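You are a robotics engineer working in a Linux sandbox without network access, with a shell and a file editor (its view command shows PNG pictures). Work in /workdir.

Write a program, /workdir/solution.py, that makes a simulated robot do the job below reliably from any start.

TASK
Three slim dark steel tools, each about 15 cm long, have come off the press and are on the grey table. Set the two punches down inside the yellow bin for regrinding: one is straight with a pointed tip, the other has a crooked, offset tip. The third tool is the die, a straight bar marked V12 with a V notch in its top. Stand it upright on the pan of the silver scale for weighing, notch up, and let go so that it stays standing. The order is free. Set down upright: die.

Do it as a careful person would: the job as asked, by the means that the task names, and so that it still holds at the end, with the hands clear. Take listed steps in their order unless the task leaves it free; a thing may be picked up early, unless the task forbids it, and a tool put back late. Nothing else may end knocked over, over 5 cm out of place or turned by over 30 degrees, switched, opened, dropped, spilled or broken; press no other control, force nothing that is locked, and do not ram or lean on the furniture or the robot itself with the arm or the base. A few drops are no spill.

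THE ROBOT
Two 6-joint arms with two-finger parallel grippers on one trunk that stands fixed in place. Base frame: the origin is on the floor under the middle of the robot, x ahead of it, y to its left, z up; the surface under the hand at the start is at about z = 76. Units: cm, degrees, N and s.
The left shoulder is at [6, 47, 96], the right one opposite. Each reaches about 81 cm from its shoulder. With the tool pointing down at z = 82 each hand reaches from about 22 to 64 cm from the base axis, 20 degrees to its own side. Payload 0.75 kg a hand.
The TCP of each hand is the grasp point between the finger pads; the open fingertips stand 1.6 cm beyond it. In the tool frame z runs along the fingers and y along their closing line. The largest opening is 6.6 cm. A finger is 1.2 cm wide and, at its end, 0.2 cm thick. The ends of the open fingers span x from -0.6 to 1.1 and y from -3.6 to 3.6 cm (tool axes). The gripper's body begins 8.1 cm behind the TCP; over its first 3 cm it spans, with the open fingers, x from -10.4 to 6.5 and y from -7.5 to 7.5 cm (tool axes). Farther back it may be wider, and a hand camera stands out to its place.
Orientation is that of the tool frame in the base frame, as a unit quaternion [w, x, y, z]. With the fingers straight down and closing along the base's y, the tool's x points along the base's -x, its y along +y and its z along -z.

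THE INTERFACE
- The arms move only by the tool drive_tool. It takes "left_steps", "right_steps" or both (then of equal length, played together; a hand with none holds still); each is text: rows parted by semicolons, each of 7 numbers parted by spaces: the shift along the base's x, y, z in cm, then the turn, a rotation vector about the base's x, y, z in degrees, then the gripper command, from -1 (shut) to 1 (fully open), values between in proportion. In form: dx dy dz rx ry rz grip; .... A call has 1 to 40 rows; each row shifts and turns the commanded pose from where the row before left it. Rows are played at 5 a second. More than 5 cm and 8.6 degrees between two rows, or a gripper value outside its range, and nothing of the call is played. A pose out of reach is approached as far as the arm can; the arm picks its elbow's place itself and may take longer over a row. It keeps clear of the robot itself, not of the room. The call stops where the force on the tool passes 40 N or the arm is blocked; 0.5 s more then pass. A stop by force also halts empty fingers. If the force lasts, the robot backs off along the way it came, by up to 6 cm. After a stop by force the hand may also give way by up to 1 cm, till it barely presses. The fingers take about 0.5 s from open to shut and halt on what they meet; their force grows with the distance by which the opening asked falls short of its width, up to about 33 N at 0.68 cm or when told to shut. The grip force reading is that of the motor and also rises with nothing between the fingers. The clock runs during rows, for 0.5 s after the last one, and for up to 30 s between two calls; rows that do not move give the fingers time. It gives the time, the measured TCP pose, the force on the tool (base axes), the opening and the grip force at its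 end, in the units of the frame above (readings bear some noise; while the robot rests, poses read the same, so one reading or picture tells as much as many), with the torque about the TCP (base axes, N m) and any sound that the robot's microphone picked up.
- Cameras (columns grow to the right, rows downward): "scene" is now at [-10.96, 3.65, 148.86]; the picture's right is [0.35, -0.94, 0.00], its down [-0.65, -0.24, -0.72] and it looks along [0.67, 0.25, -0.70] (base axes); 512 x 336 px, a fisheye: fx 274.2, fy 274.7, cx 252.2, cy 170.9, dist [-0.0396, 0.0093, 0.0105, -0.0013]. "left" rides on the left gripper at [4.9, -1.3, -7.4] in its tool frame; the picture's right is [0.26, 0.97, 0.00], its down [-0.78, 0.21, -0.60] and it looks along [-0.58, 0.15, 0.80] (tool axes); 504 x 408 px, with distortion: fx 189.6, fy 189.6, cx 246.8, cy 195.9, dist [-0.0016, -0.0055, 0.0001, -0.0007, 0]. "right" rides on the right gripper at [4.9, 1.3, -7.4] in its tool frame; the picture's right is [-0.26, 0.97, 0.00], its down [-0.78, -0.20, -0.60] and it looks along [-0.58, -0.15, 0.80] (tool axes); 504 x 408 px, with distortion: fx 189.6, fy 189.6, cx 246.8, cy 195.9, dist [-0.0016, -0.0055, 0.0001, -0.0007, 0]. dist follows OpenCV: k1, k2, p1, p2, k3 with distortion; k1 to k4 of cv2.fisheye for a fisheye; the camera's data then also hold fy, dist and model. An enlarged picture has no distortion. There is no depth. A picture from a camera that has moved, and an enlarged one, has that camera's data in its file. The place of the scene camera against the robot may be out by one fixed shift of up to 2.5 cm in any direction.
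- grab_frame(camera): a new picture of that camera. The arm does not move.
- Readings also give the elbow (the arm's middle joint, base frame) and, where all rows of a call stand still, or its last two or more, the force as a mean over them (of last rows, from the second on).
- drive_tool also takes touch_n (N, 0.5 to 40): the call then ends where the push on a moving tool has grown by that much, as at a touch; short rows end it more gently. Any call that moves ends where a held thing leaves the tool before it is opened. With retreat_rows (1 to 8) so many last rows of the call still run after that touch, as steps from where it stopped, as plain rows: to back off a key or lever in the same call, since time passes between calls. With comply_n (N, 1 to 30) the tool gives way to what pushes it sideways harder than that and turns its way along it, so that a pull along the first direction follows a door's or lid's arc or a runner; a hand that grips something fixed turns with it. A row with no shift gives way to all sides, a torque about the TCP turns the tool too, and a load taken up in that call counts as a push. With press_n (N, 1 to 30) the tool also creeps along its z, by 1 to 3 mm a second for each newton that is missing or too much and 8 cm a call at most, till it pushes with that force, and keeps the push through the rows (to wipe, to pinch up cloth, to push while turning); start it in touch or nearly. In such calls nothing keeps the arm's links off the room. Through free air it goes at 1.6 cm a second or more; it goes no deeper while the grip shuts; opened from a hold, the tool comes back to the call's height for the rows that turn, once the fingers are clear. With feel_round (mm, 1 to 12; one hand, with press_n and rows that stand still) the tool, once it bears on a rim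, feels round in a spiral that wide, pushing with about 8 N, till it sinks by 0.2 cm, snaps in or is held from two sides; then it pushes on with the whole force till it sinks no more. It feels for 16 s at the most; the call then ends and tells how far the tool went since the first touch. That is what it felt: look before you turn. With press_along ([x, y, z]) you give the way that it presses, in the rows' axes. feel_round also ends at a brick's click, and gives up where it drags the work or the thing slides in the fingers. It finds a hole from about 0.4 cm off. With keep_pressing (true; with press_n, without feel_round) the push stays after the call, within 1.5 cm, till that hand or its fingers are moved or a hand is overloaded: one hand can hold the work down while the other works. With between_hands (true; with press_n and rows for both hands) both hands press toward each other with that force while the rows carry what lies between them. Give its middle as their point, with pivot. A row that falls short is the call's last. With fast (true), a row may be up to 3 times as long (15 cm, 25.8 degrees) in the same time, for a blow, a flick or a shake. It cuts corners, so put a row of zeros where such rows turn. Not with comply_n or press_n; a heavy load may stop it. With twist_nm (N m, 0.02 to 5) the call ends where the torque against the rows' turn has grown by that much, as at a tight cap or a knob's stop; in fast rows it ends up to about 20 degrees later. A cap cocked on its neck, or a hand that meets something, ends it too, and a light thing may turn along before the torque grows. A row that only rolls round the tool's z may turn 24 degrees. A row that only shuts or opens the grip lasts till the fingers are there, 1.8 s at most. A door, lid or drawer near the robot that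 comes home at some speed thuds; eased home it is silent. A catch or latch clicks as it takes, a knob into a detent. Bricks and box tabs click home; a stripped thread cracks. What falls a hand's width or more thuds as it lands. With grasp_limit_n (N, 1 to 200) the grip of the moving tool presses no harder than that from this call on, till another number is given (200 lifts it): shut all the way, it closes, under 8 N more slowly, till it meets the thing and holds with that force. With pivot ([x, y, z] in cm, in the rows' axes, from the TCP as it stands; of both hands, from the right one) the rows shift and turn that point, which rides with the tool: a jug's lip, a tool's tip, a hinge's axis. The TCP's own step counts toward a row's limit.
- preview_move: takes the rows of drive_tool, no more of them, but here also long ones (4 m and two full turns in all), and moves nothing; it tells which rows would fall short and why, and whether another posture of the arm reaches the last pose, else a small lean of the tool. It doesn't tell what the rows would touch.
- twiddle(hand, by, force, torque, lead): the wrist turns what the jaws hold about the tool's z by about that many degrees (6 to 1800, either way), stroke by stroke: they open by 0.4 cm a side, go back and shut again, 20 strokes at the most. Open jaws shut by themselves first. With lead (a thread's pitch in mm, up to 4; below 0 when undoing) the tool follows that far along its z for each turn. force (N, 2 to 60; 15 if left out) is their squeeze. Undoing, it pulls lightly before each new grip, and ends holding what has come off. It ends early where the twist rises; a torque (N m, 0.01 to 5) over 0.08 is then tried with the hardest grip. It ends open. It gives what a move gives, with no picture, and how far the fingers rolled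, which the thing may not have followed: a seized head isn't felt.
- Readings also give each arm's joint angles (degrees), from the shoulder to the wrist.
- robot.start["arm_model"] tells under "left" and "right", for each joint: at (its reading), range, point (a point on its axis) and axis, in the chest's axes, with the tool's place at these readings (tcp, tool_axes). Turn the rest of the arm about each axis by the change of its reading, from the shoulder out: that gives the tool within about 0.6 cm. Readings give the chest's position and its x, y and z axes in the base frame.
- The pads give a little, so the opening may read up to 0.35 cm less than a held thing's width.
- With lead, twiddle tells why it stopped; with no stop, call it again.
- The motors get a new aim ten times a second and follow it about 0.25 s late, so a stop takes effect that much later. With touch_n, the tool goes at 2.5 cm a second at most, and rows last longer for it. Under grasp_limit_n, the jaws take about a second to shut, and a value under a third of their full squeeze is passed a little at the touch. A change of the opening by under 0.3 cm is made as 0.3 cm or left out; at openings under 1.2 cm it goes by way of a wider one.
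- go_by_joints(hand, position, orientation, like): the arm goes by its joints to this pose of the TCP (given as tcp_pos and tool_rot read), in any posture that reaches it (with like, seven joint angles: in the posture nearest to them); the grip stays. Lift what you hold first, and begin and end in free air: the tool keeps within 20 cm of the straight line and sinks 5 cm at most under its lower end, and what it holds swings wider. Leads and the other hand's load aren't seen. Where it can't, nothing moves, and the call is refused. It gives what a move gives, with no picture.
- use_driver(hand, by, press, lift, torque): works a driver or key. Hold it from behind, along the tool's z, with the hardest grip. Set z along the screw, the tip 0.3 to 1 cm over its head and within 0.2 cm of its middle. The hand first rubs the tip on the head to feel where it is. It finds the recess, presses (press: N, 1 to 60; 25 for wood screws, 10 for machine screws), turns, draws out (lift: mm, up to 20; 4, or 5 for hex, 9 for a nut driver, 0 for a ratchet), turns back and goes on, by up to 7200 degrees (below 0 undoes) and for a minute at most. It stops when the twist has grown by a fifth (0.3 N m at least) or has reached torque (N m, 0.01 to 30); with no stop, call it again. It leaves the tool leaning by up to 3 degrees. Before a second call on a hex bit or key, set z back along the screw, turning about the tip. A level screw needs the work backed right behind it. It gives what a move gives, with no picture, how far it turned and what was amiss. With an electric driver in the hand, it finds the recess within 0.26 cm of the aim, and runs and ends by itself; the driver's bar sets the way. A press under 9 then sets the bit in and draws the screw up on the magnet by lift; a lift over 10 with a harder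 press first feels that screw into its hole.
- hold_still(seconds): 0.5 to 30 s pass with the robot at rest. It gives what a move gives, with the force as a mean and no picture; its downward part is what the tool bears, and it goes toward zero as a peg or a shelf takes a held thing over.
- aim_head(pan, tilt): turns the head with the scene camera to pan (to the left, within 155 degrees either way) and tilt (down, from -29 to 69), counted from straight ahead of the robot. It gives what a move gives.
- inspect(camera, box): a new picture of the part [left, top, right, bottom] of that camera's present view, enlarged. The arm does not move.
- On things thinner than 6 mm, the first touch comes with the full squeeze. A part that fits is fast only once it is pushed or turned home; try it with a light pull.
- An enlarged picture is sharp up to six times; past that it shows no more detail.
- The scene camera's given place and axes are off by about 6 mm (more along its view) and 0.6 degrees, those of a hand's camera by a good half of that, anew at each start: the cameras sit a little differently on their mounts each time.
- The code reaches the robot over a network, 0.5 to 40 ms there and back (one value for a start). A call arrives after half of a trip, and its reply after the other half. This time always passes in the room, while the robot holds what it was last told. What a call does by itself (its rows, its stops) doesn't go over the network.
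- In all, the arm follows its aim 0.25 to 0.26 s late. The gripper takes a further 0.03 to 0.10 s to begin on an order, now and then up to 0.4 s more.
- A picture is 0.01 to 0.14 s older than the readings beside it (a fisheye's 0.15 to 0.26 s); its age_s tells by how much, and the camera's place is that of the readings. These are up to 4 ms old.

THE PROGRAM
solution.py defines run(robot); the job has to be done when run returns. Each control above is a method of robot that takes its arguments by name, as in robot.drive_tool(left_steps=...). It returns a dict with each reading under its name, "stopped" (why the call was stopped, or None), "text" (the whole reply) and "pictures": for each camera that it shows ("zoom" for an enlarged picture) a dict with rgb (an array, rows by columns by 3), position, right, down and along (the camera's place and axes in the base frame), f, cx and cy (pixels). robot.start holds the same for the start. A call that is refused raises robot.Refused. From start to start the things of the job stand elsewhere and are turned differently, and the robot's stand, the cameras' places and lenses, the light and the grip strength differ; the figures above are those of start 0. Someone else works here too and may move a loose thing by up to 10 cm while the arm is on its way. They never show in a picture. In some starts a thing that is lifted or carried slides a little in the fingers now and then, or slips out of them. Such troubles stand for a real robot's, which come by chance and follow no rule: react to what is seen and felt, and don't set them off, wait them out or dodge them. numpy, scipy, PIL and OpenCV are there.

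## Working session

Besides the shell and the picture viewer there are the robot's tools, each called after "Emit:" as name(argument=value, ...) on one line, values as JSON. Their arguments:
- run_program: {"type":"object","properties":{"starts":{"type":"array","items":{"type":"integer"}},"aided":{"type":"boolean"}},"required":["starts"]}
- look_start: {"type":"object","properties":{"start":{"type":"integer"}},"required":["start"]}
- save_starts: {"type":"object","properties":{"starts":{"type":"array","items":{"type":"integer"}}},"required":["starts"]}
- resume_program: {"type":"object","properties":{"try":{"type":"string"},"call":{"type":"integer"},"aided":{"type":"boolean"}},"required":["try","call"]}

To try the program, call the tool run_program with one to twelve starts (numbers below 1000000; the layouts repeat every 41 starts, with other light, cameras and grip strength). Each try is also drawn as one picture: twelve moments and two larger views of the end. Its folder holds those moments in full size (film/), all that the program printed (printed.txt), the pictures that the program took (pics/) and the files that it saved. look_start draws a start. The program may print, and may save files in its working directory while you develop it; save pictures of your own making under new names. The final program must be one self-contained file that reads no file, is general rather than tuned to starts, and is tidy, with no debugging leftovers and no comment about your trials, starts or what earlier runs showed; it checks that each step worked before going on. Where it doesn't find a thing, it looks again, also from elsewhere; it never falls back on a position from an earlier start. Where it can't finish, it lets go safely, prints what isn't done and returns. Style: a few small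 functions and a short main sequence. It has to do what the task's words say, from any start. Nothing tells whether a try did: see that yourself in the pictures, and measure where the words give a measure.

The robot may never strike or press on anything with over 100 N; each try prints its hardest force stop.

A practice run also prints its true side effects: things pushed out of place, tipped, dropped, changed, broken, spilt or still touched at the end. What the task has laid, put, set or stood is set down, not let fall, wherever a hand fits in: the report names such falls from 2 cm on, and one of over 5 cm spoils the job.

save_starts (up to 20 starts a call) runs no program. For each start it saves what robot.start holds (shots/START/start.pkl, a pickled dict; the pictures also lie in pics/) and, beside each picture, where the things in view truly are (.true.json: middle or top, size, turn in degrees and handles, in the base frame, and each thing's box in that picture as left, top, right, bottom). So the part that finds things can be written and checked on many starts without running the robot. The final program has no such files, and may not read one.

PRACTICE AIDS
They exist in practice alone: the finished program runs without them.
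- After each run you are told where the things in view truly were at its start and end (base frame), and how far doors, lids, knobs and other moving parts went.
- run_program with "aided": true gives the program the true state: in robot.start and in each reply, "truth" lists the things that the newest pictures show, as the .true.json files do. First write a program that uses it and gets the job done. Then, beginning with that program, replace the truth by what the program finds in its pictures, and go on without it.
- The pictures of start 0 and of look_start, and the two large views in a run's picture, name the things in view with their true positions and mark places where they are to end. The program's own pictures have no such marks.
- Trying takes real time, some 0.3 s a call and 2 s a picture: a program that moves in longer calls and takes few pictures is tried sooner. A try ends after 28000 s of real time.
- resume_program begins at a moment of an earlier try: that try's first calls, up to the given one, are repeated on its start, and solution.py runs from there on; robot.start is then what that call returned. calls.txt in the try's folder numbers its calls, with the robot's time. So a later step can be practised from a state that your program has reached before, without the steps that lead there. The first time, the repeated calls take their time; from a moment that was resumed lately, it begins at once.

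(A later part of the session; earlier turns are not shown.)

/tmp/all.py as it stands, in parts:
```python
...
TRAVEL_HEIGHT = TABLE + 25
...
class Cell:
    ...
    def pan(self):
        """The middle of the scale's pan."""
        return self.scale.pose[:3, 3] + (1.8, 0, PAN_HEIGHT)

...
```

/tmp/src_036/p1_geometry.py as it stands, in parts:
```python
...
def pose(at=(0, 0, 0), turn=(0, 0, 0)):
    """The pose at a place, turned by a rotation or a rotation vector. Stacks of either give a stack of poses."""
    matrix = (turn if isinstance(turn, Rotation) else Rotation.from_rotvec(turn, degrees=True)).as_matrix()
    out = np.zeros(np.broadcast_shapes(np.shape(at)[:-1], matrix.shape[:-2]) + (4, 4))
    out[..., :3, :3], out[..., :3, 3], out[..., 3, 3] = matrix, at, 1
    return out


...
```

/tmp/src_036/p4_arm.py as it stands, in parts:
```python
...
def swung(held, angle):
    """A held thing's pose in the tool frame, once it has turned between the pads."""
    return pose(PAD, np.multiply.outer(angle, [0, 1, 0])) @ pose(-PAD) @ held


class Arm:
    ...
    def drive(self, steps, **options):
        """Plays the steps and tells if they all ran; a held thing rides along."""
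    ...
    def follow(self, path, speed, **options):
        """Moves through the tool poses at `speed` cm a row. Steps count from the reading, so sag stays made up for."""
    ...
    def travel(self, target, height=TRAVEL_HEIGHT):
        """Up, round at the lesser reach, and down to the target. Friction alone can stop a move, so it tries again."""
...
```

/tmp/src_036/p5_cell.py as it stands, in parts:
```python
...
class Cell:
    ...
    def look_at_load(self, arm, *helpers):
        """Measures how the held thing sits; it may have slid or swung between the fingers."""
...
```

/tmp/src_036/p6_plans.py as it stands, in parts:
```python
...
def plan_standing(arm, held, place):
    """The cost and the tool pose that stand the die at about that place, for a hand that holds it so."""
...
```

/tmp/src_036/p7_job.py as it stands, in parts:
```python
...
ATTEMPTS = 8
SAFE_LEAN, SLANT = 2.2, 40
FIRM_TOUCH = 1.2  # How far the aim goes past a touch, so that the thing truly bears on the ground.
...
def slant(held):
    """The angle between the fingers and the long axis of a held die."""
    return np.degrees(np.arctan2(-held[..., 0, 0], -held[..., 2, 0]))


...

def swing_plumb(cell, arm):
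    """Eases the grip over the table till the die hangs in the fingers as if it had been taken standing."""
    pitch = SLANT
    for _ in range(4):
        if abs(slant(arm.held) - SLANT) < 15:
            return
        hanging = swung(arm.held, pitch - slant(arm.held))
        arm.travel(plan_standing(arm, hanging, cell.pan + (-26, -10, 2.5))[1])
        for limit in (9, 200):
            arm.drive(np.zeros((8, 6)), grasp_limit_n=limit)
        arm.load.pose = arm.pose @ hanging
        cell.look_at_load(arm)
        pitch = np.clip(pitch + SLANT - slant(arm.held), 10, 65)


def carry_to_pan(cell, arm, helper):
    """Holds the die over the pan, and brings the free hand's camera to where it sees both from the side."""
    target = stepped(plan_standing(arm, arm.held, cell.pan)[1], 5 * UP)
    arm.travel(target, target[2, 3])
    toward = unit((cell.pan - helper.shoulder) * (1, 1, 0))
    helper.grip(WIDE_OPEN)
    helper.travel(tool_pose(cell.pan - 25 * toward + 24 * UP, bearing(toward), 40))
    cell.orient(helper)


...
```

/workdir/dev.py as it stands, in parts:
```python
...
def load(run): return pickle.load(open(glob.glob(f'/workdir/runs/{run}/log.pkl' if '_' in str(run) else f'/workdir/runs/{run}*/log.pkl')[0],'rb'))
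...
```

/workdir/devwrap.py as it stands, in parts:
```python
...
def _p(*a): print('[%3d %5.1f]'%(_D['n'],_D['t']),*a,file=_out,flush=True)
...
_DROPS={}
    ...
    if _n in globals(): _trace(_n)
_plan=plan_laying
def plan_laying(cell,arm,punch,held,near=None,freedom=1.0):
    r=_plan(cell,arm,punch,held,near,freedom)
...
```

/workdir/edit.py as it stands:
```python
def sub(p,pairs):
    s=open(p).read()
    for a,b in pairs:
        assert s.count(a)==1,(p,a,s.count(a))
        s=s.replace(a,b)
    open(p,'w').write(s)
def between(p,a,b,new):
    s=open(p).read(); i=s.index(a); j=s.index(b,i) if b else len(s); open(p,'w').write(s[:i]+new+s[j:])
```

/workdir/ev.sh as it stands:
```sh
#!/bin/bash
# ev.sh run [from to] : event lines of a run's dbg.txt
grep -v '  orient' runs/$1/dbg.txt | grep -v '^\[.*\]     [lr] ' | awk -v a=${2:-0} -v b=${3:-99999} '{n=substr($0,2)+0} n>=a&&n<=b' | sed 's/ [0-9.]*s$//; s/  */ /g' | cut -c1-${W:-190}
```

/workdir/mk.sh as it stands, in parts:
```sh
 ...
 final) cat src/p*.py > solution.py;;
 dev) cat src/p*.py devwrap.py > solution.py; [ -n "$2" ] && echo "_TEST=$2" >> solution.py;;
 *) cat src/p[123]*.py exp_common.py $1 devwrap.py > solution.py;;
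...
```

```bash
cd /workdir && python3 - <<'E'
from edit import *
between('src/p7_job.py','def swing_plumb','def carry_to_pan','''def swing_plumb(cell, arm):
    """Eases the grip till the die hangs in the fingers as if it had been taken standing.

    An arm that is out at the pan stays there, as its friction would stop it on the way back with the load.
    """
    at_pan, pitch = arm.pose[0, 3] > cell.pan[0] - 10, SLANT
    for _ in range(4):
        if abs(slant(arm.held) - SLANT) < 15 and plan_standing(arm, arm.held, cell.pan)[0] < 4:
            return
        hanging = swung(arm.held, pitch - slant(arm.held))
        target = plan_standing(arm, hanging, cell.pan + ((0, 0, 4) if at_pan else (-26, -10, 2.5)))[1]
        arm.travel(target, target[2, 3] if at_pan else TRAVEL_HEIGHT)
        for limit in (9, 200):
            arm.drive(np.zeros((8, 6)), grasp_limit_n=limit)
        arm.load.pose = arm.pose @ hanging
        cell.look_at_load(arm)
        pitch = np.clip(pitch + SLANT - slant(arm.held), 38 if at_pan else 10, 65)


''')
sub('src/p7_job.py',[("SAFE_LEAN, SLANT = 2.2, 40","SAFE_LEAN, SLANT = 2.2, 43")])
sub('devwrap.py',[("_plan=plan_laying\n","""_carry=carry_to_pan
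def carry_to_pan(cell,arm,helper):
    if _DROPS.get('swing'):
        a=_DROPS['swing'].pop(0); a=(22+abs(a)%10)*(1 if a%2 else -1); _p('SWING on purpose',a); here=arm.pose
        arm.follow([here@pose(turn=[0,a,0])],1.0)
        for limit in (9,200): arm.drive(np.zeros((8,6)),grasp_limit_n=limit)
        arm.follow([here],1.0)
    return _carry(cell,arm,helper)
_plan=plan_laying
""")])
E
sed -n '/^def swing_plumb/,/^def stand_on_pan/p' src/p7_job.py; ./mk.sh dev "{'swing':(0,100)}"
```

```text
def swing_plumb(cell, arm):
    """Eases the grip till the die hangs in the fingers as if it had been taken standing.

    An arm that is out at the pan stays there, as its friction would stop it on the way back with the load.
    """
    at_pan, pitch = arm.pose[0, 3] > cell.pan[0] - 10, SLANT
    for _ in range(4):
        if abs(slant(arm.held) - SLANT) < 15 and plan_standing(arm, arm.held, cell.pan)[0] < 4:
            return
        hanging = swung(arm.held, pitch - slant(arm.held))
        target = plan_standing(arm, hanging, cell.pan + ((0, 0, 4) if at_pan else (-26, -10, 2.5)))[1]
        arm.travel(target, target[2, 3] if at_pan else TRAVEL_HEIGHT)
        for limit in (9, 200):
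            arm.drive(np.zeros((8, 6)), grasp_limit_n=limit)
        arm.load.pose = arm.pose @ hanging
        cell.look_at_load(arm)
        pitch = np.clip(pitch + SLANT - slant(arm.held), 38 if at_pan else 10, 65)


def carry_to_pan(cell, arm, helper):
    """Holds the die over the pan, and brings the free hand's camera to where it sees both from the side."""
    target = stepped(plan_standing(arm, arm.held, cell.pan)[1], 5 * UP)
    arm.travel(target, target[2, 3])
    toward = unit((cell.pan - helper.shoulder) * (1, 1, 0))
    helper.grip(WIDE_OPEN)
    helper.travel(tool_pose(cell.pan - 25 * toward + 24 * UP, bearing(toward), 40))
    cell.orient(helper)


def stand_on_pan(cell, arm):
```

Emit:
run_program(starts=[147,152,103,186,144,137], aided=true)

```text
start 147: the program ran to its end; ended at 307 s after 245 calls; force stops 4, the hardest at 40 N; side effects: none; picture: runs/039_start147/film.png
truly, at the start (base frame, cm): straight punch middle [36.0, 31.0, 76.7], turned -90.0 degrees; parts bin middle [38.0, 4.7, 82.2], turned -79.0 degrees; offset punch middle [31.5, -14.0, 76.7], turned -171.0 degrees; bending die middle [28.2, -28.6, 83.5], turned 79.0 degrees; parts scale pan top [64.8, -15.0, 77.8], turned -90.0 degrees; bend key middle [54.5, -35.0, 84.3], slid to -0.0 (shut 0.0, open 0.5); parts scale tare button middle [54.4, -20.5, 77.9], slid to -0.0 (shut 0.0, open 0.2); control switch middle [63.2, -35.0, 84.7], turned to 45.0 degrees (shut -45.0, open 45.0); parts scale middle [63.0, -15.0, 76.9], turned -90.0 degrees; microfibre cloth middle [35.7, -49.2, 76.3], its own corners [[24.8, -37.9, 76.3], [24.3, -59.4, 76.4], [45.9, -60.0, 76.3], [46.5, -38.6, 76.4]], 100% lying open
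truly, at the end (base frame, cm): straight punch middle [37.2, 3.4, 77.1], turned -149.0 degrees; parts bin middle [38.0, 4.7, 82.2], turned -79.0 degrees; offset punch middle [33.3, 6.0, 77.8], turned 130.0 degrees; bending die middle [63.8, -15.0, 85.3], turned 151.0 degrees; parts scale pan top [64.8, -15.0, 77.8], turned -90.0 degrees; bend key middle [54.5, -35.0, 84.3], slid to -0.0 (shut 0.0, open 0.5); belt run key middle [54.5, -42.0, 84.3], slid to -0.0 (shut 0.0, open 0.5); microfibre cloth middle [35.7, -49.2, 76.3], its own corners [[24.8, -37.9, 76.3], [24.3, -59.4, 76.4], [45.9, -60.0, 76.3], [46.5, -38.6, 76.4]], 100% lying open; belt stop key middle [54.5, -49.0, 84.3], slid to -0.0 (shut 0.0, open 0.5); control switch middle [63.2, -35.0, 84.7], turned to 45.0 degrees (shut -45.0, open 45.0); angle dial middle [63.2, -43.5, 84.7], turned to -50.0 degrees (shut -50.0, open 50.0); angle bracket middle [56.8, 42.0, 78.7], turned -87.0 degrees; gauge slider middle [70.7, 14.7, 92.0], slid to 0.0 (shut 0.0, open 9.8); counter reset key middle [54.5, -56.0, 84.3], slid to -0.0 (shut 0.0, open 0.5)
truly, parts that move: bend key slides from 0 (shut) to 5 (open) mm: -0 at the start, -0 to -0 on the way, -0 at the end; parts scale tare button slides from 0 (shut) to 2 (open) mm: -0 at the start, -0 to -0 on the way, -0 at the end; control switch turns from -45 (shut) to 45 (open) degrees: 45 at the start, 45 to 45 on the way, 45 at the end; belt stop key slides from 0 (shut) to 5 (open) mm: -0 at the start, -0 to -0 on the way, -0 at the end; angle dial turns from -50 (shut) to 50 (open) degrees: -50 at the start, -50 to -50 on the way, -50 at the end; gauge slider slides from 0 (shut) to 98 (open) mm: 0 at the start, 0 to 0 on the way, 0 at the end; counter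 reset key slides from 0 (shut) to 5 (open) mm: -0 at the start, -0 to -0 on the way, -0 at the end; belt run key slides from 0 (shut) to 5 (open) mm: -0 at the start, -0 to -0 on the way, -0 at the end

start 152: the program ran to its end; ended at 1652 s after 1513 calls; force stops 0; side effects: die12 tipped; scale tare was pressed out of turn; die12 was dropped, not set down; bending die was let fall 5 cm into its place; picture: runs/039_start152/film.png
truly, at the start (base frame, cm): straight punch middle [36.0, 31.0, 76.7], turned -90.0 degrees; parts bin middle [35.5, 8.4, 82.2], turned 66.0 degrees; offset punch middle [31.5, -14.0, 76.7], turned -171.0 degrees; bending die middle [45.0, -11.8, 83.5], turned 168.0 degrees; parts scale pan top [64.8, -15.0, 77.8], turned -90.0 degrees; parts scale tare button middle [54.4, -20.5, 77.9], slid to -0.0 (shut 0.0, open 0.2); bend key middle [54.5, -35.0, 84.3], slid to -0.0 (shut 0.0, open 0.5)
truly, at the end (base frame, cm): straight punch middle [35.7, 9.9, 77.1], turned -137.0 degrees; parts bin middle [35.5, 8.4, 82.2], turned 66.0 degrees; offset punch middle [36.3, 12.2, 78.5], turned -136.0 degrees; bending die middle [48.3, -17.1, 77.8], turned -178.0 degrees; parts scale pan top [64.8, -14.9, 77.8], turned -89.0 degrees; belt run key middle [54.5, -42.0, 84.3], slid to -0.0 (shut 0.0, open 0.5); parts scale tare button middle [54.4, -20.5, 77.9], slid to -0.0 (shut 0.0, open 0.2); microfibre cloth middle [35.7, -49.2, 76.3], its own corners [[24.8, -37.9, 76.3], [24.3, -59.4, 76.4], [45.9, -60.0, 76.3], [46.5, -38.6, 76.4]], 100% lying open; belt stop key middle [54.5, -49.0, 84.3], slid to -0.0 (shut 0.0, open 0.5); control switch middle [63.2, -35.0, 84.7], turned to 45.0 degrees (shut -45.0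, open 45.0); angle bracket middle [56.8, 42.0, 78.7], turned -87.0 degrees; angle dial middle [63.2, -43.5, 84.7], turned to -50.0 degrees (shut -50.0, open 50.0); gauge slider middle [70.7, 14.7, 92.0], slid to 0.0 (shut 0.0, open 9.8)
truly, parts that move: parts scale tare button slides from 0 (shut) to 2 (open) mm: -0 at the start, -0 to 1.2 on the way, -0 at the end; bend key slides from 0 (shut) to 5 (open) mm: -0 at the start, -0 to -0 on the way, -0 at the end; control switch turns from -45 (shut) to 45 (open) degrees: 45 at the start, 45 to 45 on the way, 45 at the end; angle dial turns from -50 (shut) to 50 (open) degrees: -50 at the start, -50 to -50 on the way, -50 at the end; counter reset key slides from 0 (shut) to 5 (open) mm: -0 at the start, -0 to -0 on the way, -0 at the end; gauge slider slides from 0 (shut) to 98 (open) mm: 0 at the start, 0 to 0 on the way, 0 at the end; belt stop key slides from 0 (shut) to 5 (open) mm: -0 at the start, -0 to -0 on the way, -0 at the end; belt run key slides from 0 (shut) to 5 (open) mm: -0 at the start, -0 to -0 on the way, -0 at the end
the die left the fingers
the die is not where it was
the die is not where it was
the die is not where it was
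the die is not where it was
no hand can get at the die
the die is not where it was
the die is not where it was
the offset punch left the fingers
the right hand does not get down
the die is not where it was
the die is not where it was
the right hand does not get down
the die is not where it was
the die is not where it was
the right hand does not get down
the die is not where it was
Not done: the die is not seen in its place.

start 103: the program ran to its end; ended at 555 s after 463 calls; force stops 6, the hardest at 40 N; side effects: die12 tipped; die12 was dropped, not set down; bending die was let fall 5 cm into its place; picture: runs/039_start103/film.png
truly, at the start (base frame, cm): straight punch middle [41.0, 31.0, 76.7], turned -90.0 degrees; parts bin middle [40.1, 7.2, 82.2], turned 174.0 degrees; offset punch middle [36.5, -14.0, 76.7], turned -171.0 degrees; bending die middle [48.8, -21.2, 83.5], turned -90.0 degrees; parts scale pan top [69.8, -15.0, 77.8], turned -90.0 degrees
truly, at the end (base frame, cm): straight punch middle [38.8, 8.3, 77.1], turned -26.0 degrees; parts bin middle [40.1, 7.2, 82.2], turned 174.0 degrees; offset punch middle [42.2, 3.4, 77.1], turned -25.0 degrees; bending die middle [64.5, -22.0, 78.5], turned 68.0 degrees; parts scale pan top [69.8, -15.0, 77.8], turned -90.0 degrees; bend key middle [59.5, -35.0, 84.3], slid to -0.0 (shut 0.0, open 0.5); microfibre cloth middle [40.7, -49.2, 76.3], its own corners [[29.8, -37.9, 76.3], [29.3, -59.4, 76.4], [50.9, -60.0, 76.3], [51.5, -38.6, 76.4]], 100% lying open; belt run key middle [59.5, -42.0, 84.3], slid to -0.0 (shut 0.0, open 0.5); parts scale tare button middle [59.4, -20.5, 77.9], slid to -0.0 (shut 0.0, open 0.2); belt stop key middle [59.5, -49.0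, 84.3], slid to -0.0 (shut 0.0, open 0.5); control switch middle [68.2, -35.0, 84.7], turned to 45.0 degrees (shut -45.0, open 45.0)
truly, parts that move: bend key slides from 0 (shut) to 5 (open) mm: -0 at the start, -0 to -0 on the way, -0 at the end; control switch turns from -45 (shut) to 45 (open) degrees: 45 at the start, 45 to 45 on the way, 45 at the end; belt run key slides from 0 (shut) to 5 (open) mm: -0 at the start, -0 to -0 on the way, -0 at the end; parts scale tare button slides from 0 (shut) to 2 (open) mm: -0 at the start, -0 to -0 on the way, -0 at the end; belt stop key slides from 0 (shut) to 5 (open) mm: -0 at the start, -0 to -0 on the way, -0 at the end; angle dial turns from -50 (shut) to 50 (open) degrees: -50 at the start, -50 to -50 on the way, -50 at the end; counter reset key slides from 0 (shut) to 5 (open) mm: -0 at the start, -0 to -0 on the way, -0 at the end; regrip switch turns from -45 (shut) to 45 (open) degrees: -45 at the start, -45 to -45 on the way, -45 at the end
the die left the fingers
no hand can get at the die
no hand can get at the die
no hand can get at the die
no hand can get at the die
no hand can get at the die
no hand can get at the die
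no hand can get at the die
no hand can get at the die
no hand can get at the die
no hand can get at the die
no hand can get at the die
no hand can get at the die
no hand can get at the die
no hand can get at the die
no hand can get at the die
Not done: the die is not seen in its place.

start 186: the program ran to its end; ended at 1767 s after 1882 calls; force stops 1, the hardest at 40 N; side effects: die12 tipped; die12 is still touched; die12 was dropped, not set down; bending die was let fall 10 cm into its place; picture: runs/039_start186/film.png
truly, at the start (base frame, cm): straight punch middle [36.0, 36.0, 76.7], turned -90.0 degrees; parts bin middle [31.4, 9.3, 82.2], turned 81.0 degrees; offset punch middle [31.5, -9.0, 76.7], turned -171.0 degrees; bending die middle [29.6, -21.7, 83.5], turned 146.0 degrees; parts scale pan top [64.8, -10.0, 77.8], turned -90.0 degrees; gauge slider middle [70.7, 19.6, 92.0], slid to 0.0 (shut 0.0, open 9.8); parts scale tare button middle [54.4, -15.5, 77.9], slid to -0.0 (shut 0.0, open 0.2); bend key middle [54.5, -30.0, 84.3], slid to -0.0 (shut 0.0, open 0.5); height gauge middle [65.8, 16.7, 85.8], turned -90.0 degrees; sanding block middle [65.0, 35.5, 77.5], turned -2.0 degrees; angle bracket middle [56.8, 47.0, 78.7], turned -87.0 degrees
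truly, at the end (base frame, cm): straight punch middle [33.2, 7.9, 77.1], turned 54.0 degrees; parts bin middle [31.4, 9.3, 82.2], turned 81.0 degrees; offset punch middle [30.1, 9.5, 78.6], turned 51.0 degrees; bending die middle [24.2, -17.8, 76.8], turned 0.0 degrees; parts scale pan top [64.8, -10.0, 77.8], turned -90.0 degrees; belt run key middle [54.5, -37.0, 84.3], slid to -0.0 (shut 0.0, open 0.5); microfibre cloth middle [35.7, -44.2, 76.3], its own corners [[24.8, -32.9, 76.3], [24.3, -54.4, 76.4], [45.9, -55.0, 76.3], [46.4, -33.6, 76.4]], 100% lying open; belt stop key middle [54.5, -44.0, 84.3], slid to -0.0 (shut 0.0, open 0.5); parts scale tare button middle [54.4, -15.5, 77.9], slid to -0.0 (shut 0.0, open 0.2); control switch middle [63.2, -30.0, 84.7], turned to 45.0 degrees (shut -45.0, open 45.0); angle dial middle [63.2, -38.5, 84.7], turned to -50.0 degrees (shut -50.0, open 50.0); counter reset key middle [54.5, -51.0, 84.3], slid to -0.0 (shut 0.0, open 0.5); gauge slider middle [70.7, 19.6, 92.0], slid to 0.0 (shut 0.0, open 9.8); regrip switch middle [63.2, -47.0, 84.7], turned to -45.0 degrees (shut -45.0, open 45.0)
truly, parts that move: gauge slider slides from 0 (shut) to 98 (open) mm: 0 at the start, 0 to 0 on the way, 0 at the end; parts scale tare button slides from 0 (shut) to 2 (open) mm: -0 at the start, -0 to -0 on the way, -0 at the end; bend key slides from 0 (shut) to 5 (open) mm: -0 at the start, -0 to -0 on the way, -0 at the end; belt stop key slides from 0 (shut) to 5 (open) mm: -0 at the start, -0 to -0 on the way, -0 at the end; control switch turns from -45 (shut) to 45 (open) degrees: 45 at the start, 45 to 45 on the way, 45 at the end; angle dial turns from -50 (shut) to 50 (open) degrees: -50 at the start, -50 to -50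 on the way, -50 at the end; regrip switch turns from -45 (shut) to 45 (open) degrees: -45 at the start, -45 to -45 on the way, -45 at the end; counter reset key slides from 0 (shut) to 5 (open) mm: -0 at the start, -0 to -0 on the way, -0 at the end
the die left the fingers
the die is not where it was
the die is nowhere to be seen
the right hand does not get down
the right hand does not get down
the right hand does not get down
the right hand does not get down
the right hand does not get down
the right hand does not get down
the right hand does not get down
the right hand does not get down
Not done: the die is not seen in its place.

start 144: the program ran to its end; ended at 308 s after 241 calls; force stops 2, the hardest at 40 N; side effects: none; picture: runs/039_start144/film.png
truly, at the start (base frame, cm): straight punch middle [41.0, 31.0, 76.7], turned -90.0 degrees; parts bin middle [40.1, 7.2, 82.2], turned 174.0 degrees; offset punch middle [36.5, -14.0, 76.7], turned -171.0 degrees; bending die middle [48.8, -21.2, 83.5], turned -90.0 degrees; parts scale pan top [69.8, -15.0, 77.8], turned -90.0 degrees
truly, at the end (base frame, cm): straight punch middle [40.7, 6.6, 77.1], turned -142.0 degrees; parts bin middle [40.1, 7.2, 82.2], turned 175.0 degrees; offset punch middle [41.7, 7.5, 78.6], turned 9.0 degrees; bending die middle [69.3, -15.7, 85.3], turned -72.0 degrees; parts scale pan top [69.8, -15.0, 77.8], turned -90.0 degrees; microfibre cloth middle [40.7, -49.2, 76.3], its own corners [[29.8, -37.9, 76.3], [29.3, -59.4, 76.4], [50.9, -60.0, 76.3], [51.5, -38.6, 76.4]], 100% lying open; belt run key middle [59.5, -42.0, 84.3], slid to -0.0 (shut 0.0, open 0.5); belt stop key middle [59.5, -49.0, 84.3], slid to -0.0 (shut 0.0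, open 0.5); control switch middle [68.2, -35.0, 84.7], turned to 45.0 degrees (shut -45.0, open 45.0)
truly, parts that move: bend key slides from 0 (shut) to 5 (open) mm: -0 at the start, -0 to -0 on the way, -0 at the end; control switch turns from -45 (shut) to 45 (open) degrees: 45 at the start, 45 to 45 on the way, 45 at the end; belt run key slides from 0 (shut) to 5 (open) mm: -0 at the start, -0 to -0 on the way, -0 at the end; parts scale tare button slides from 0 (shut) to 2 (open) mm: -0 at the start, -0 to -0 on the way, -0 at the end; belt stop key slides from 0 (shut) to 5 (open) mm: -0 at the start, -0 to -0 on the way, -0 at the end; angle dial turns from -50 (shut) to 50 (open) degrees: -50 at the start, -50 to -50 on the way, -50 at the end; counter reset key slides from 0 (shut) to 5 (open) mm: -0 at the start, -0 to -0 on the way, -0 at the end; regrip switch turns from -45 (shut) to 45 (open) degrees: -45 at the start, -45 to -45 on the way, -45 at the end

start 137: the program ran to its end; ended at 334 s after 273 calls; force stops 2, the hardest at 40 N; side effects: none; picture: runs/039_start137/film.png
truly, at the start (base frame, cm): straight punch middle [36.0, 36.0, 76.7], turned -90.0 degrees; parts bin middle [35.1, 12.4, 82.2], turned 70.0 degrees; offset punch middle [31.5, -9.0, 76.7], turned -171.0 degrees; bending die middle [46.9, -12.5, 83.5], turned -61.0 degrees; parts scale pan top [64.8, -10.0, 77.8], turned -90.0 degrees; gauge slider middle [70.7, 19.7, 92.0], slid to 0.0 (shut 0.0, open 9.8); height gauge middle [65.8, 16.8, 85.8], turned -90.0 degrees; bend key middle [54.5, -30.0, 84.3], slid to -0.0 (shut 0.0, open 0.5); sanding block middle [65.0, 35.5, 77.5], turned -2.0 degrees; angle bracket middle [56.8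, 47.0, 78.7], turned -87.0 degrees
truly, at the end (base frame, cm): straight punch middle [35.1, 11.4, 77.1], turned -122.0 degrees; parts bin middle [35.1, 12.4, 82.2], turned 70.0 degrees; offset punch middle [32.9, 15.8, 77.1], turned 166.0 degrees; bending die middle [63.2, -10.4, 85.3], turned -141.0 degrees; parts scale pan top [64.8, -10.0, 77.8], turned -90.0 degrees; belt run key middle [54.5, -37.0, 84.3], slid to -0.0 (shut 0.0, open 0.5); microfibre cloth middle [35.7, -44.2, 76.3], its own corners [[24.8, -32.9, 76.3], [24.3, -54.4, 76.4], [45.9, -55.0, 76.3], [46.5, -33.6, 76.4]], 100% lying open; belt stop key middle [54.5, -44.0, 84.3], slid to -0.0 (shut 0.0, open 0.5); parts scale tare button middle [54.4, -15.5, 77.9], slid to -0.0 (shut 0.0, open 0.2); control switch middle [63.2, -30.0, 84.7], turned to 45.0 degrees (shut -45.0, open 45.0); angle dial middle [63.2, -38.5, 84.7], turned to -50.0 degrees (shut -50.0, open 50.0); counter reset key middle [54.5, -51.0, 84.3], slid to -0.0 (shut 0.0, open 0.5); gauge slider middle [70.7, 19.7, 92.0], slid to 0.0 (shut 0.0, open 9.8)
truly, parts that move: gauge slider slides from 0 (shut) to 98 (open) mm: 0 at the start, 0 to 0 on the way, 0 at the end; bend key slides from 0 (shut) to 5 (open) mm: -0 at the start, -0 to -0 on the way, -0 at the end; control switch turns from -45 (shut) to 45 (open) degrees: 45 at the start, 45 to 45 on the way, 45 at the end; angle dial turns from -50 (shut) to 50 (open) degrees: -50 at the start, -50 to -50 on the way, -50 at the end; counter reset key slides from 0 (shut) to 5 (open) mm: -0 at the start, -0 to -0 on the way, -0 at the end; belt run key slides from 0 (shut) to 5 (open) mm: -0 at the start, -0 to -0 on the way, -0 at the end; belt stop key slides from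 0 (shut) to 5 (open) mm: -0 at the start, -0 to -0 on the way, -0 at the end; parts scale tare button slides from 0 (shut) to 2 (open) mm: -0 at the start, -0 to -0 on the way, -0 at the end
the offset punch has been moved
the offset punch has been moved
```

```bash
cd /workdir && for s in 152 103 186; do echo == $s; W=170 ./ev.sh 039_start$s 44 420 | grep -v '>> \(let_go\|swing\|carry\|stand_on\|die_on\)' | grep -v 'search_for False\|punch' | uniq -f2 | head -24; done
```

```text
== 152
[ 47 48.2] SWING on purpose 31
[ 52 60.6] !! TROUBLE the die left the fingers
[ 69 70.3] search_for True 0.61 die at [ 49.8 -18.3 76.8] az -36 lean 90.0 low 76.00 | TRUE [49.0, -18.2, 78.0] yaw 180.0 tilt 81 low 75.8
[ 69 70.3] >> pick right die 
[ 76 112.8] look_at False 0.50 [] die none [-0.1 -0.2 -0.6 0.7 0.4 -1.2]
[ 76 112.8] !! TROUBLE the die is not where it was
[224 223.7] search_for True 0.25 die at [ 48.4 -18.2 77.3] az -42 lean 79.6 low 75.21 | TRUE [48.8, -17.9, 77.9] yaw -180.0 tilt 82 low 75.8
[225 238.3] >> pick right die 
[231 246.1] look_at True 0.63 [0.42, 0.62] die at [ 48. -17.9 77.5] az -41 lean 80.5 low 75.51 | TRUE [48.8, -17.9, 77.9] yaw -180.0 tilt 82 low 75.8 [ 0.1 -0.3 0.1 -0.9 
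[236 249.2] look_at False 0.24 [] die none [ 0.1 0.6 -0.8 0. -0.4 -0.9]
[236 249.2] !! TROUBLE the die is not where it was
[252 260.9] search_for True 0.57 die at [ 49. -18.5 76.7] az -39 lean 90.0 low 76.00 | TRUE [48.8, -17.9, 77.9] yaw -180.0 tilt 82 low 75.8
[252 260.9] >> pick right die 
[259 303.5] look_at False 0.17 [] die none [ 0.2 -0.2 0.4 -0.4 -0.3 -1. ]
[259 303.5] !! TROUBLE the die is not where it was
[403 421.6] search_for True 0.18 die at [ 48.5 -18.2 76.7] az -39 lean 90.0 low 76.00 | TRUE [48.8, -17.9, 77.9] yaw -180.0 tilt 82 low 75.8
[404 438.6] >> pick right die 
[410 446.6] look_at True 0.59 [0.51, 0.59] die at [ 48. -18.1 76.7] az -39 lean 90.0 low 76.00 | TRUE [48.8, -17.9, 77.9] yaw -180.0 tilt 82 low 75.8 [ 0.2 -0.2 -0.2 -2. 
[415 450.2] look_at False 0.58 [] die none [ 0. -0.2 -0.6 -1.6 0.6 -1. ]
[415 450.2] !! TROUBLE the die is not where it was
== 103
[ 47 45.5] SWING on purpose 29
[ 62 66.8] look_at_load 0.85 0.68 [0.81, 0.7, 0.77] die at [ 67.3 -16.2 85.2] az 25 lean 10.1 low 77.68 ax [-8. -6.] | TRUE [67.0, -15.6, 85.3] yaw -60.0 tilt 10 low 77.6
[ 68 71.6] look_at_load 0.80 0.73 [0.79, 0.61, 0.75] die at [ 68.1 -15.7 85.3] az 24 lean 4.4 low 77.75 ax [-3.5 -2.7] | TRUE [67.7, -15.2, 85.3] yaw -61.0 tilt 5 low 77.
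[ 74 75.0] look_at_load 0.79 0.73 [0.8, 0.61, 0.73] die at [ 68. -15.8 85.3] az 24 lean 5.5 low 77.72 ax [-4.6 -3. ] | TRUE [67.5, -15.3, 85.3] yaw -62.0 tilt 6 low 77.7 
[ 80 78.6] look_at_load 0.80 0.73 [0.79, 0.62, 0.74] die at [ 67.9 -15.9 85.2] az 24 lean 7.3 low 77.69 ax [-6.3 -3.6] | TRUE [67.3, -15.4, 85.3] yaw -62.0 tilt 8 low 77.
[ 86 83.0] look_at_load 0.78 0.70 [0.67, 0.69, 0.74] die at [ 67.5 -16. 85.2] az 24 lean 10.2 low 77.69 ax [-8.9 -4.8] | TRUE [67.0, -15.6, 85.3] yaw -62.0 tilt 11 low 77
[ 92 88.3] look_at_load 0.81 0.75 [0.68, 0.79, 0.73] die at [ 66.8 -16.2 85.2] az 28 lean 14.2 low 77.79 ax [-12.6 -6.2] | TRUE [66.5, -15.8, 85.2] yaw -62.0 tilt 14 low 
[ 99 95.3] look_at_load 0.86 0.83 [0.79, 0.77] die at [ 68.4 -15.7 85.3] az 25 lean 5.4 low 77.75 ax [-4.1 -3.5] | TRUE [67.7, -15.4, 85.3] yaw -59.0 tilt 6 low 77.7 [-0.
[107 103.5] look_at_load 0.86 0.84 [0.81, 0.74] die at [ 69.1 -16.3 85.6] az 21 lean 9.8 low 78.10 ax [-8.8 -4.3] | TRUE [68.3, -15.8, 85.6] yaw -64.0 tilt 10 low 77.9 [-
[115 111.7] look_at_load 0.85 0.83 [0.79, 0.75] die at [ 68.9 -15.4 86.7] az 41 lean 13.8 low 79.24 ax [ -7.9 -11.2] | TRUE [68.0, -14.9, 86.8] yaw -43.0 tilt 14 low 79.0
[123 119.6] look_at_load 0.84 0.80 [0.79, 0.72] die at [ 69.4 -15.2 85.6] az 40 lean 16.2 low 78.19 ax [ -9.9 -12.6] | TRUE [68.4, -14.6, 85.7] yaw -44.0 tilt 17 low 77.9
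[134 123.9] look_at_load 0.76 0.65 [0.74, 0.57, 0.73] die at [ 68.3 -17.7 93.7] az 19 lean 7.3 low 86.16 ax [-7.2 1.2] | TRUE [68.0, -17.2, 93.7] yaw -67.0 tilt 7 low 86.
[140 129.2] look_at_load 0.76 0.66 [0.67, 0.63, 0.76] die at [ 65.9 -17.2 87.5] az 19 lean 6.9 low 79.99 ax [-6.6 -1.9] | TRUE [65.6, -16.6, 87.6] yaw -67.0 tilt 7 low 79
[146 133.0] look_at_load 0.80 0.76 [0.68, 0.72, 0.77] die at [ 63.9 -17.6 86. ] az 22 lean 7.4 low 78.46 ax [-6.9 -2.6] | TRUE [63.8, -17.1, 86.0] yaw -68.0 tilt 7 low 78
[153 141.0] look_at_load 0.81 0.76 [0.74, 0.77] die at [ 69.6 -16. 88.2] az 17 lean 14.1 low 80.77 ax [-13.2 -4.7] | TRUE [69.1, -15.6, 88.3] yaw -68.0 tilt 14 low 80.5 [
[155 147.8] !! TROUBLE the die left the fingers
[172 158.1] search_for True 0.74 die at [ 65.1 -22.2 78.5] az -129 lean 90.0 low 77.80 | TRUE [64.5, -22.0, 78.5] yaw 68.0 tilt 90 low 77.8
[184 158.1] search_for True 0.76 die at [ 65.2 -22.1 78.5] az -129 lean 90.0 low 77.80 | TRUE [64.5, -22.0, 78.5] yaw 68.0 tilt 90 low 77.8
[196 158.1] search_for True 0.75 die at [ 65.3 -22.1 78.5] az -129 lean 90.0 low 77.80 | TRUE [64.5, -22.0, 78.5] yaw 68.0 tilt 90 low 77.8
[276 292.2] >> lay_in_bin left
[288 309.9] plan cost 4.0 mid 3.9 gap 0.01 sink 2.2 walls 1.4
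[301 326.9] look_in_bin 29.5 shown 1.00
[323 372.2] >> lay_in_bin right
[336 397.6] plan cost 6.6 mid 4.6 gap 0.01 sink 3.9 walls 1.4
== 186
[ 47 48.5] SWING on purpose 23
[ 50 54.6] !! TROUBLE the die left the fingers
```

```bash
cd /workdir && for s in 147 144 137; do echo == $s; grep -v '  orient' runs/039_start$s/dbg.txt | sed -n '/SWING/,/let_go/p' | sed 's/  */ /g; s/| TRUE.*tilt/| tilt/; s/STOP.*/STOP/' | grep -v ' l [0-9]* d \| d \[0. 0. 0. 0. 0. 0.\]' | cut -c1-150 | head -24; done
```

```text
== 147
[ 48 46.6] SWING on purpose 31
[ 49 49.5] r 11 d [ 0. 0. 0. 9.3 29.6 -1. ] at [ 27.3 -28.8 93.1] q [129. -11. 59. 72.] F [-9. -8. -9.] w 1.49 32.9 
[ 52 56.5] r 11 d [ -0.3 -0.1 -0.7 -10.9 -29.2 1.8] at [ 27.1 -28.6 92.8] q [139. -48. 59. 115.] F [2. 1. 0.] w 1.49 33.3 
[ 52 56.5] >> carry_to_pan right left
[ 53 64.2] r 35 d [38.1 13.4 2. 1.1 -0.9 57.1] at [ 65. -15.1 93.2] q [ 57. 16. 42. -22.] F [-27. -13. -4.] w 1.49 31.6 
[ 63 72.3] look_at_load 0.89 0.71 [0.81, 0.83, 0.75] die at [ 67.1 -13.7 85. ] az 37 lean 16.9 low 77.64 ax [-12.4 -11.1] | tilt 17 low 77.4 [ 0.2 -0.
[ 63 72.3] >> swing_plumb right
[ 64 75.8] r 4 d [ -1.6 -1.2 4.5 1.5 -2. -17.1] at [ 63.9 -16.4 93.2] q [64. -4. 37. 8.] F [-10. -5. -2.] w 1.49 31.7 STOP
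[ 65 77.8] r 6 d [-0.4 0.2 4.6 1.9 -3.2 -0.9] at [ 63.6 -16.3 93.2] q [64. -5. 38. 10.] F [ 2. 1. -0.] w 1.49 32.1 STOP
[ 66 80.4] r 10 d [-0.2 0.1 4.6 1.9 -3.6 -0.2] at [ 63.5 -16.4 93.2] q [64. -6. 38. 10.] F [ 30. 16. -11.] w 1.49 32.0 
[ 72 84.6] look_at_load 0.85 0.85 [0.79, 0.75] die at [ 65.5 -15.8 85. ] az 20 lean 13.2 low 77.54 ax [-12. -5.] | tilt 15 low 77.6 [ 0.1 -0.1 -0.1 -2
[ 73 87.0] r 13 d [ 0.8 1.3 4.3 13.8 -16.7 30. ] at [ 63.4 -16. 94.1] q [63. -5. 40. 10.] F [-0. -1. -2.] w 1.49 32.8 STOP
[ 74 90.0] r 22 d [ 0.9 1. 3.7 13.7 -16.7 29.6] at [ 63.4 -15.5 93.2] q [66. 7. 34. -8.] F [-16. -8. -4.] w 1.49 32.6 STOP
[ 75 97.0] r 32 d [ 1. 0.5 4.6 13. -14.3 20.6] at [ 64.6 -14.8 96.6] q [ 70. 62. 33. -73.] F [ 5. 4. -4.] w 1.49 32.7 
[ 81 101.3] look_at_load 0.84 0.83 [0.68, 0.79] die at [ 65.6 -13.6 87.3] az 55 lean 1.9 low 79.82 ax [ 0.1 -1.9] | tilt 2 low 80.7 [-0. -0.1 -0.3 -1.
[ 81 101.3] >> carry_to_pan right left
[ 82 103.2] r 2 d [-0.5 -0.8 3. -1.8 -0.2 5.1] at [ 64.2 -15.7 97.8] q [ 66. 56. 41. -70.] F [ -7. -1. -13.] w 1.49 33.2 
[ 92 105.2] look_at_load 0.82 0.81 [0.65, 0.7, 0.77] die at [ 64.7 -14.9 89.8] az 59 lean 1.3 low 82.26 ax [1.2 0.4] | tilt 1 low 82.4 [-0. -0.1 0.1 -
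[ 93 109.8] r 11 d [ 0.2 0.1 -2.9 0.4 -1.2 0. ] at [ 64.3 -15.6 97.6] q [ 68. 62. 39. -78.] F [ 7. 2. -0.] w 1.49 32.6 
[ 98 109.8] look_at_load 0.82 0.81 [0.67, 0.7, 0.76] die at [ 65.2 -14.6 89.2] az 60 lean 1.9 low 81.68 ax [-1.8 -0.8] | tilt 2 low 81.7 [-0.1 -0.1 0.
[ 99 114.0] r 10 d [-0.3 -0.1 -2.5 -0.8 1.8 0. ] at [ 64. -15.8 95.5] q [ 70. 64. 38. -80.] F [5. 0. 1.] w 1.49 33.0 
[104 114.0] look_at_load 0.83 0.82 [0.64, 0.74, 0.75] die at [ 64.7 -14.9 87.1] az 60 lean 0.6 low 79.63 ax [-0.3 -0.6] | tilt 1 low 79.7 [ 0. -0. 0.1
[105 117.2] r 6 d [-0. -0.1 -1.5 -0.6 0.3 0. ] at [ 63.9 -15.9 94.1] q [ 71. 64. 38. -82.] F [5. 1. 1.] w 1.49 33.2 
[110 117.2] look_at_load 0.83 0.74 [0.71, 0.71, 0.76] die at [ 64.3 -15.4 85.8] az 58 lean 0.2 low 78.27 ax [0. 0.2] | tilt 0 low 78.4 [ 0.3 0.3 -0.1 
== 144
[ 47 47.6] SWING on purpose 29
[ 48 50.2] r 10 d [ 0. 0. 0. 2.1 28.9 -1. ] at [ 48.5 -21.2 92.5] q [ 85. -10. 61. 47.] F [-15. -10. -7.] w 1.49 21.7 
[ 51 57.2] r 10 d [ -0.6 -0.3 -2.1 -3.6 -27.5 1.7] at [ 48. -21.8 88.7] q [108. -54. 37. 88.] F [ 13. 12. -11.] w 1.49 21.4 
[ 51 57.2] >> carry_to_pan right left
[ 52 61.9] r 20 d [19.1 5.5 5.8 3.9 -3. 34.5] at [ 67. -15.8 95. ] q [54. 11. 39. -8.] F [-26. -11. -8.] w 1.49 22.2 
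[ 62 69.8] look_at_load 0.90 0.85 [0.82, 0.84, 0.72] die at [ 68.1 -15.2 89.9] az 28 lean 25.8 low 82.80 ax [-20.6 -14. ] | tilt 26 low 82.1 [-0.1 -0.
[ 62 69.8] >> swing_plumb right
[ 63 72.7] r 2 d [ 0.5 -1. -0.5 -1.2 -1.4 -8.7] at [ 67.8 -16.9 94.3] q [55. -2. 36. 8.] F [8. 3. 0.] w 1.49 22.4 
[ 69 77.0] look_at_load 0.86 0.86 [0.82, 0.7] die at [ 69.3 -16.2 88.9] az 19 lean 25.3 low 81.80 ax [-22.5 -9.7] | tilt 27 low 81.4 [ 0.1 -0.2 0.1 -3
[ 70 79.3] r 11 d [ 0.4 1.9 0.4 5.2 -22.1 -20.1] at [ 67.1 -16.7 89.8] q [66. -5. 22. 11.] F [-16. -8. -3.] w 1.49 21.3 STOP
[ 71 83.9] r 20 d [ 1. 1.6 4.8 3.6 -18.9 -20.2] at [ 68.3 -15.3 94.2] q [ 65. -80. 30. 95.] F [-17. -13. -1.] w 1.49 22.3 
[ 77 88.2] look_at_load 0.76 0.74 [0.76, 0.27] die at [ 69.7 -14.8 90.7] az -179 lean 35.4 low 84.16 | tilt 31 low 82.7 [-0.1 0.1 -0.2 -2.9 1.8 -0.1] 
[ 78 89.9] r 1 d [ 0.5 -0.6 -1.4 0.5 0.4 0.2] at [ 68.9 -15.7 93.5] q [ 65. -82. 29. 98.] F [-1. 0. 1.] w 1.49 21.8 
[ 84 94.2] look_at_load 0.72 0.70 [0.76, 0.25] die at [ 70. -15.4 89.9] az -177 lean 30.6 low 83.09 | tilt 31 low 81.6 [-0.2 -0.1 -0.3 -2.8 2.3 0.6] 0
[ 85 95.9] r 1 d [ 1.2 -1.1 -0.5 -0.2 -0.3 -0.6] at [ 69.9 -16.9 92.4] q [ 64. -82. 28. 97.] F [-17. -11. 1.] w 1.49 22.1 
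[ 91 100.2] look_at_load 0.74 0.72 [0.75, 0.15] die at [ 71.2 -16.7 88.9] az -180 lean 34.3 low 82.30 | tilt 31 low 80.9 [-0.3 -0.1 -0.3 -3.7 1.7 0.8]
[ 91 100.2] >> carry_to_pan right left
[ 92 103.7] r 11 d [ 0.1 0.8 1.7 -6.2 33.6 19.5] at [ 70. -15.9 94. ] q [14. -4. 64. 12.] F [-8. -4. -4.] w 1.49 21.7 
[102 105.6] look_at_load 0.86 0.79 [0.81, 0.65, 0.75] die at [ 69.4 -16.5 88.9] az 15 lean 1.4 low 81.39 ax [0.9 1.1] | tilt 1 low 81.2 [-0.3 -0.8 0. 
[103 109.9] r 10 d [ 0.2 0.3 -2.4 1.1 -0.9 0. ] at [ 70.3 -15.6 90.5] q [27. -4. 54. 13.] F [25. 14. -0.] w 1.49 22.4 
[108 109.9] look_at_load 0.87 0.85 [0.8, 0.69, 0.73] die at [ 69.7 -16.2 85.4] az 16 lean 1.9 low 77.91 ax [1.4 1.2] | tilt 2 low 77.8 [-0.1 -0.7 0.1 
[109 112.3] r 2 d [ 0. 0. -0.2 0. 0. 0. ] at [ 70.3 -15.6 90.5] q [28. -4. 53. 13.] F [30. 15. 2.] w 1.49 22.0 
[109 112.3] >> let_go right 
== 137
[ 47 46.8] SWING on purpose 23
[ 48 49.0] r 8 d [ 0. 0. 0. -20.5 -10.3 1.6] at [ 47. -12.8 90. ] q [ 59. 23. 83. -92.] F [ 1. 0. -14.] w 3.64 33.5 
[ 51 55.3] r 8 d [-0.1 -0.1 -0.5 20.2 10.6 -3.2] at [ 47. -12.9 90.4] q [ 67. 45. 81. -103.] F [17. 9. -8.] w 3.61 31.9 
[ 51 55.3] >> carry_to_pan right left
[ 52 61.1] r 26 d [ 16.9 1.4 4.3 -0.3 -3.3 -95.5] at [ 63.8 -11.5 95.4] q [ 56. -19. 40. 22.] F [-22. -17. -7.] w 3.61 31.9 
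[ 62 68.8] look_at_load 0.78 0.70 [0.68, 0.7, 0.61] die at [ 65.3 -11.5 91.1] az -165 lean 27.6 low 84.11 | tilt 28 low 84.0 [ 0. -0. -0. 2.2 -0.3 -0.
[ 62 68.8] >> swing_plumb right
[ 63 71.4] r 2 d [-2. 0. -1.7 1.3 3.4 7.7] at [ 61.6 -11.3 90.4] q [63. -7. 36. 8.] F [ 28. 19. -10.] w 3.61 32.0 
[ 69 75.6] look_at_load 0.83 0.78 [0.78, 0.71] die at [ 62.4 -11.4 86. ] az -61 lean 17.3 low 78.60 ax [-15.2 -7.7] | tilt 17 low 78.5 [-0.1 -0. 0.1 2
[ 70 78.0] r 12 d [ 3. 1.2 3.1 15.3 -15.7 30.1] at [ 62. -11.8 91.3] q [61. -3. 38. 3.] F [-21. -14. -6.] w 3.58 32.3 STOP
[ 71 82.5] r 20 d [ 2.7 1.6 2.2 16.4 -16.2 28.5] at [ 64.7 -10. 93.4] q [ 62. 66. 34. -81.] F [-23. -8. -2.] w 3.58 32.3 
[ 77 86.8] look_at_load 0.85 0.72 [0.78, 0.74] die at [65.5 -9.8 88.5] az -31 lean 3.9 low 81.00 ax [-1.3 -3.6] | tilt 4 low 81.2 [ 0. -0.1 -0.1 1.3 0
[ 78 89.1] r 10 d [ -2.1 0.2 0.9 -11.4 10.9 -28.7] at [ 64.1 -10.4 90.1] q [ 65. 45. 26. -54.] F [-13. -6. 1.] w 3.58 32.5 STOP
[ 79 91.3] r 8 d [ -1.4 0.6 4.2 -6.1 3.8 -18.2] at [ 62.7 -10.1 90.5] q [62. -6. 31. 7.] F [ 1. -0. -14.] w 3.58 32.4 
[ 85 95.5] look_at_load 0.83 0.82 [0.79, 0.7] die at [ 62.8 -10.4 86. ] az -60 lean 0.7 low 78.46 ax [ 0.7 -0.1] | tilt 0 low 78.5 [-0. 0. 0.1 2.2 0. 
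[ 85 95.5] >> carry_to_pan right left
[ 86 97.5] r 3 d [ 0.2 -0. 4.3 -0.1 -0.7 9.9] at [63. -9.8 93.6] q [ 56. 9. 38. -14.] F [ 7. 4. -16.] w 3.58 32.4 
[ 96 99.3] look_at_load 0.84 0.84 [0.78, 0.68, 0.72] die at [ 63.1 -10.1 88.9] az -50 lean 1.5 low 81.37 ax [ 1.5 -0.1] | tilt 1 low 81.4 [-0.1 -0.1 0
[ 97 103.2] r 9 d [ 0.4 -0. -2.4 -0.1 -1.5 0. ] at [63.4 -9.8 93.2] q [ 58. 9. 34. -15.] F [22. 15. -6.] w 3.58 32.1 
[102 103.2] look_at_load 0.84 0.83 [0.78, 0.68, 0.72] die at [ 63.8 -10.1 88.4] az -50 lean 1.4 low 80.83 ax [-1.1 -0.8] | tilt 2 low 80.8 [-0.1 -0.1 
[103 106.6] r 8 d [-0.3 -0.2 -2.1 -0.8 1.1 0. ] at [ 63. -10. 91.9] q [ 61. 10. 32. -17.] F [15. 11. -4.] w 3.58 32.2 
[108 106.6] look_at_load 0.82 0.78 [0.78, 0.63, 0.71] die at [ 63.4 -10.5 87. ] az -49 lean 0.8 low 79.45 ax [-0.7 -0.4] | tilt 1 low 79.5 [-0. -0.2 0
[109 109.5] r 6 d [-0.2 -0.1 -1.4 -0.4 0.7 0. ] at [ 62.8 -10.2 91.1] q [ 62. 10. 30. -17.] F [13. 7. -2.] w 3.58 31.8 
[114 109.5] look_at_load 0.83 0.78 [0.78, 0.65, 0.71] die at [ 63.1 -10.7 86.2] az -49 lean 0.8 low 78.70 ax [-0.7 -0.5] | tilt 1 low 78.7 [-0.1 -0.2 
```

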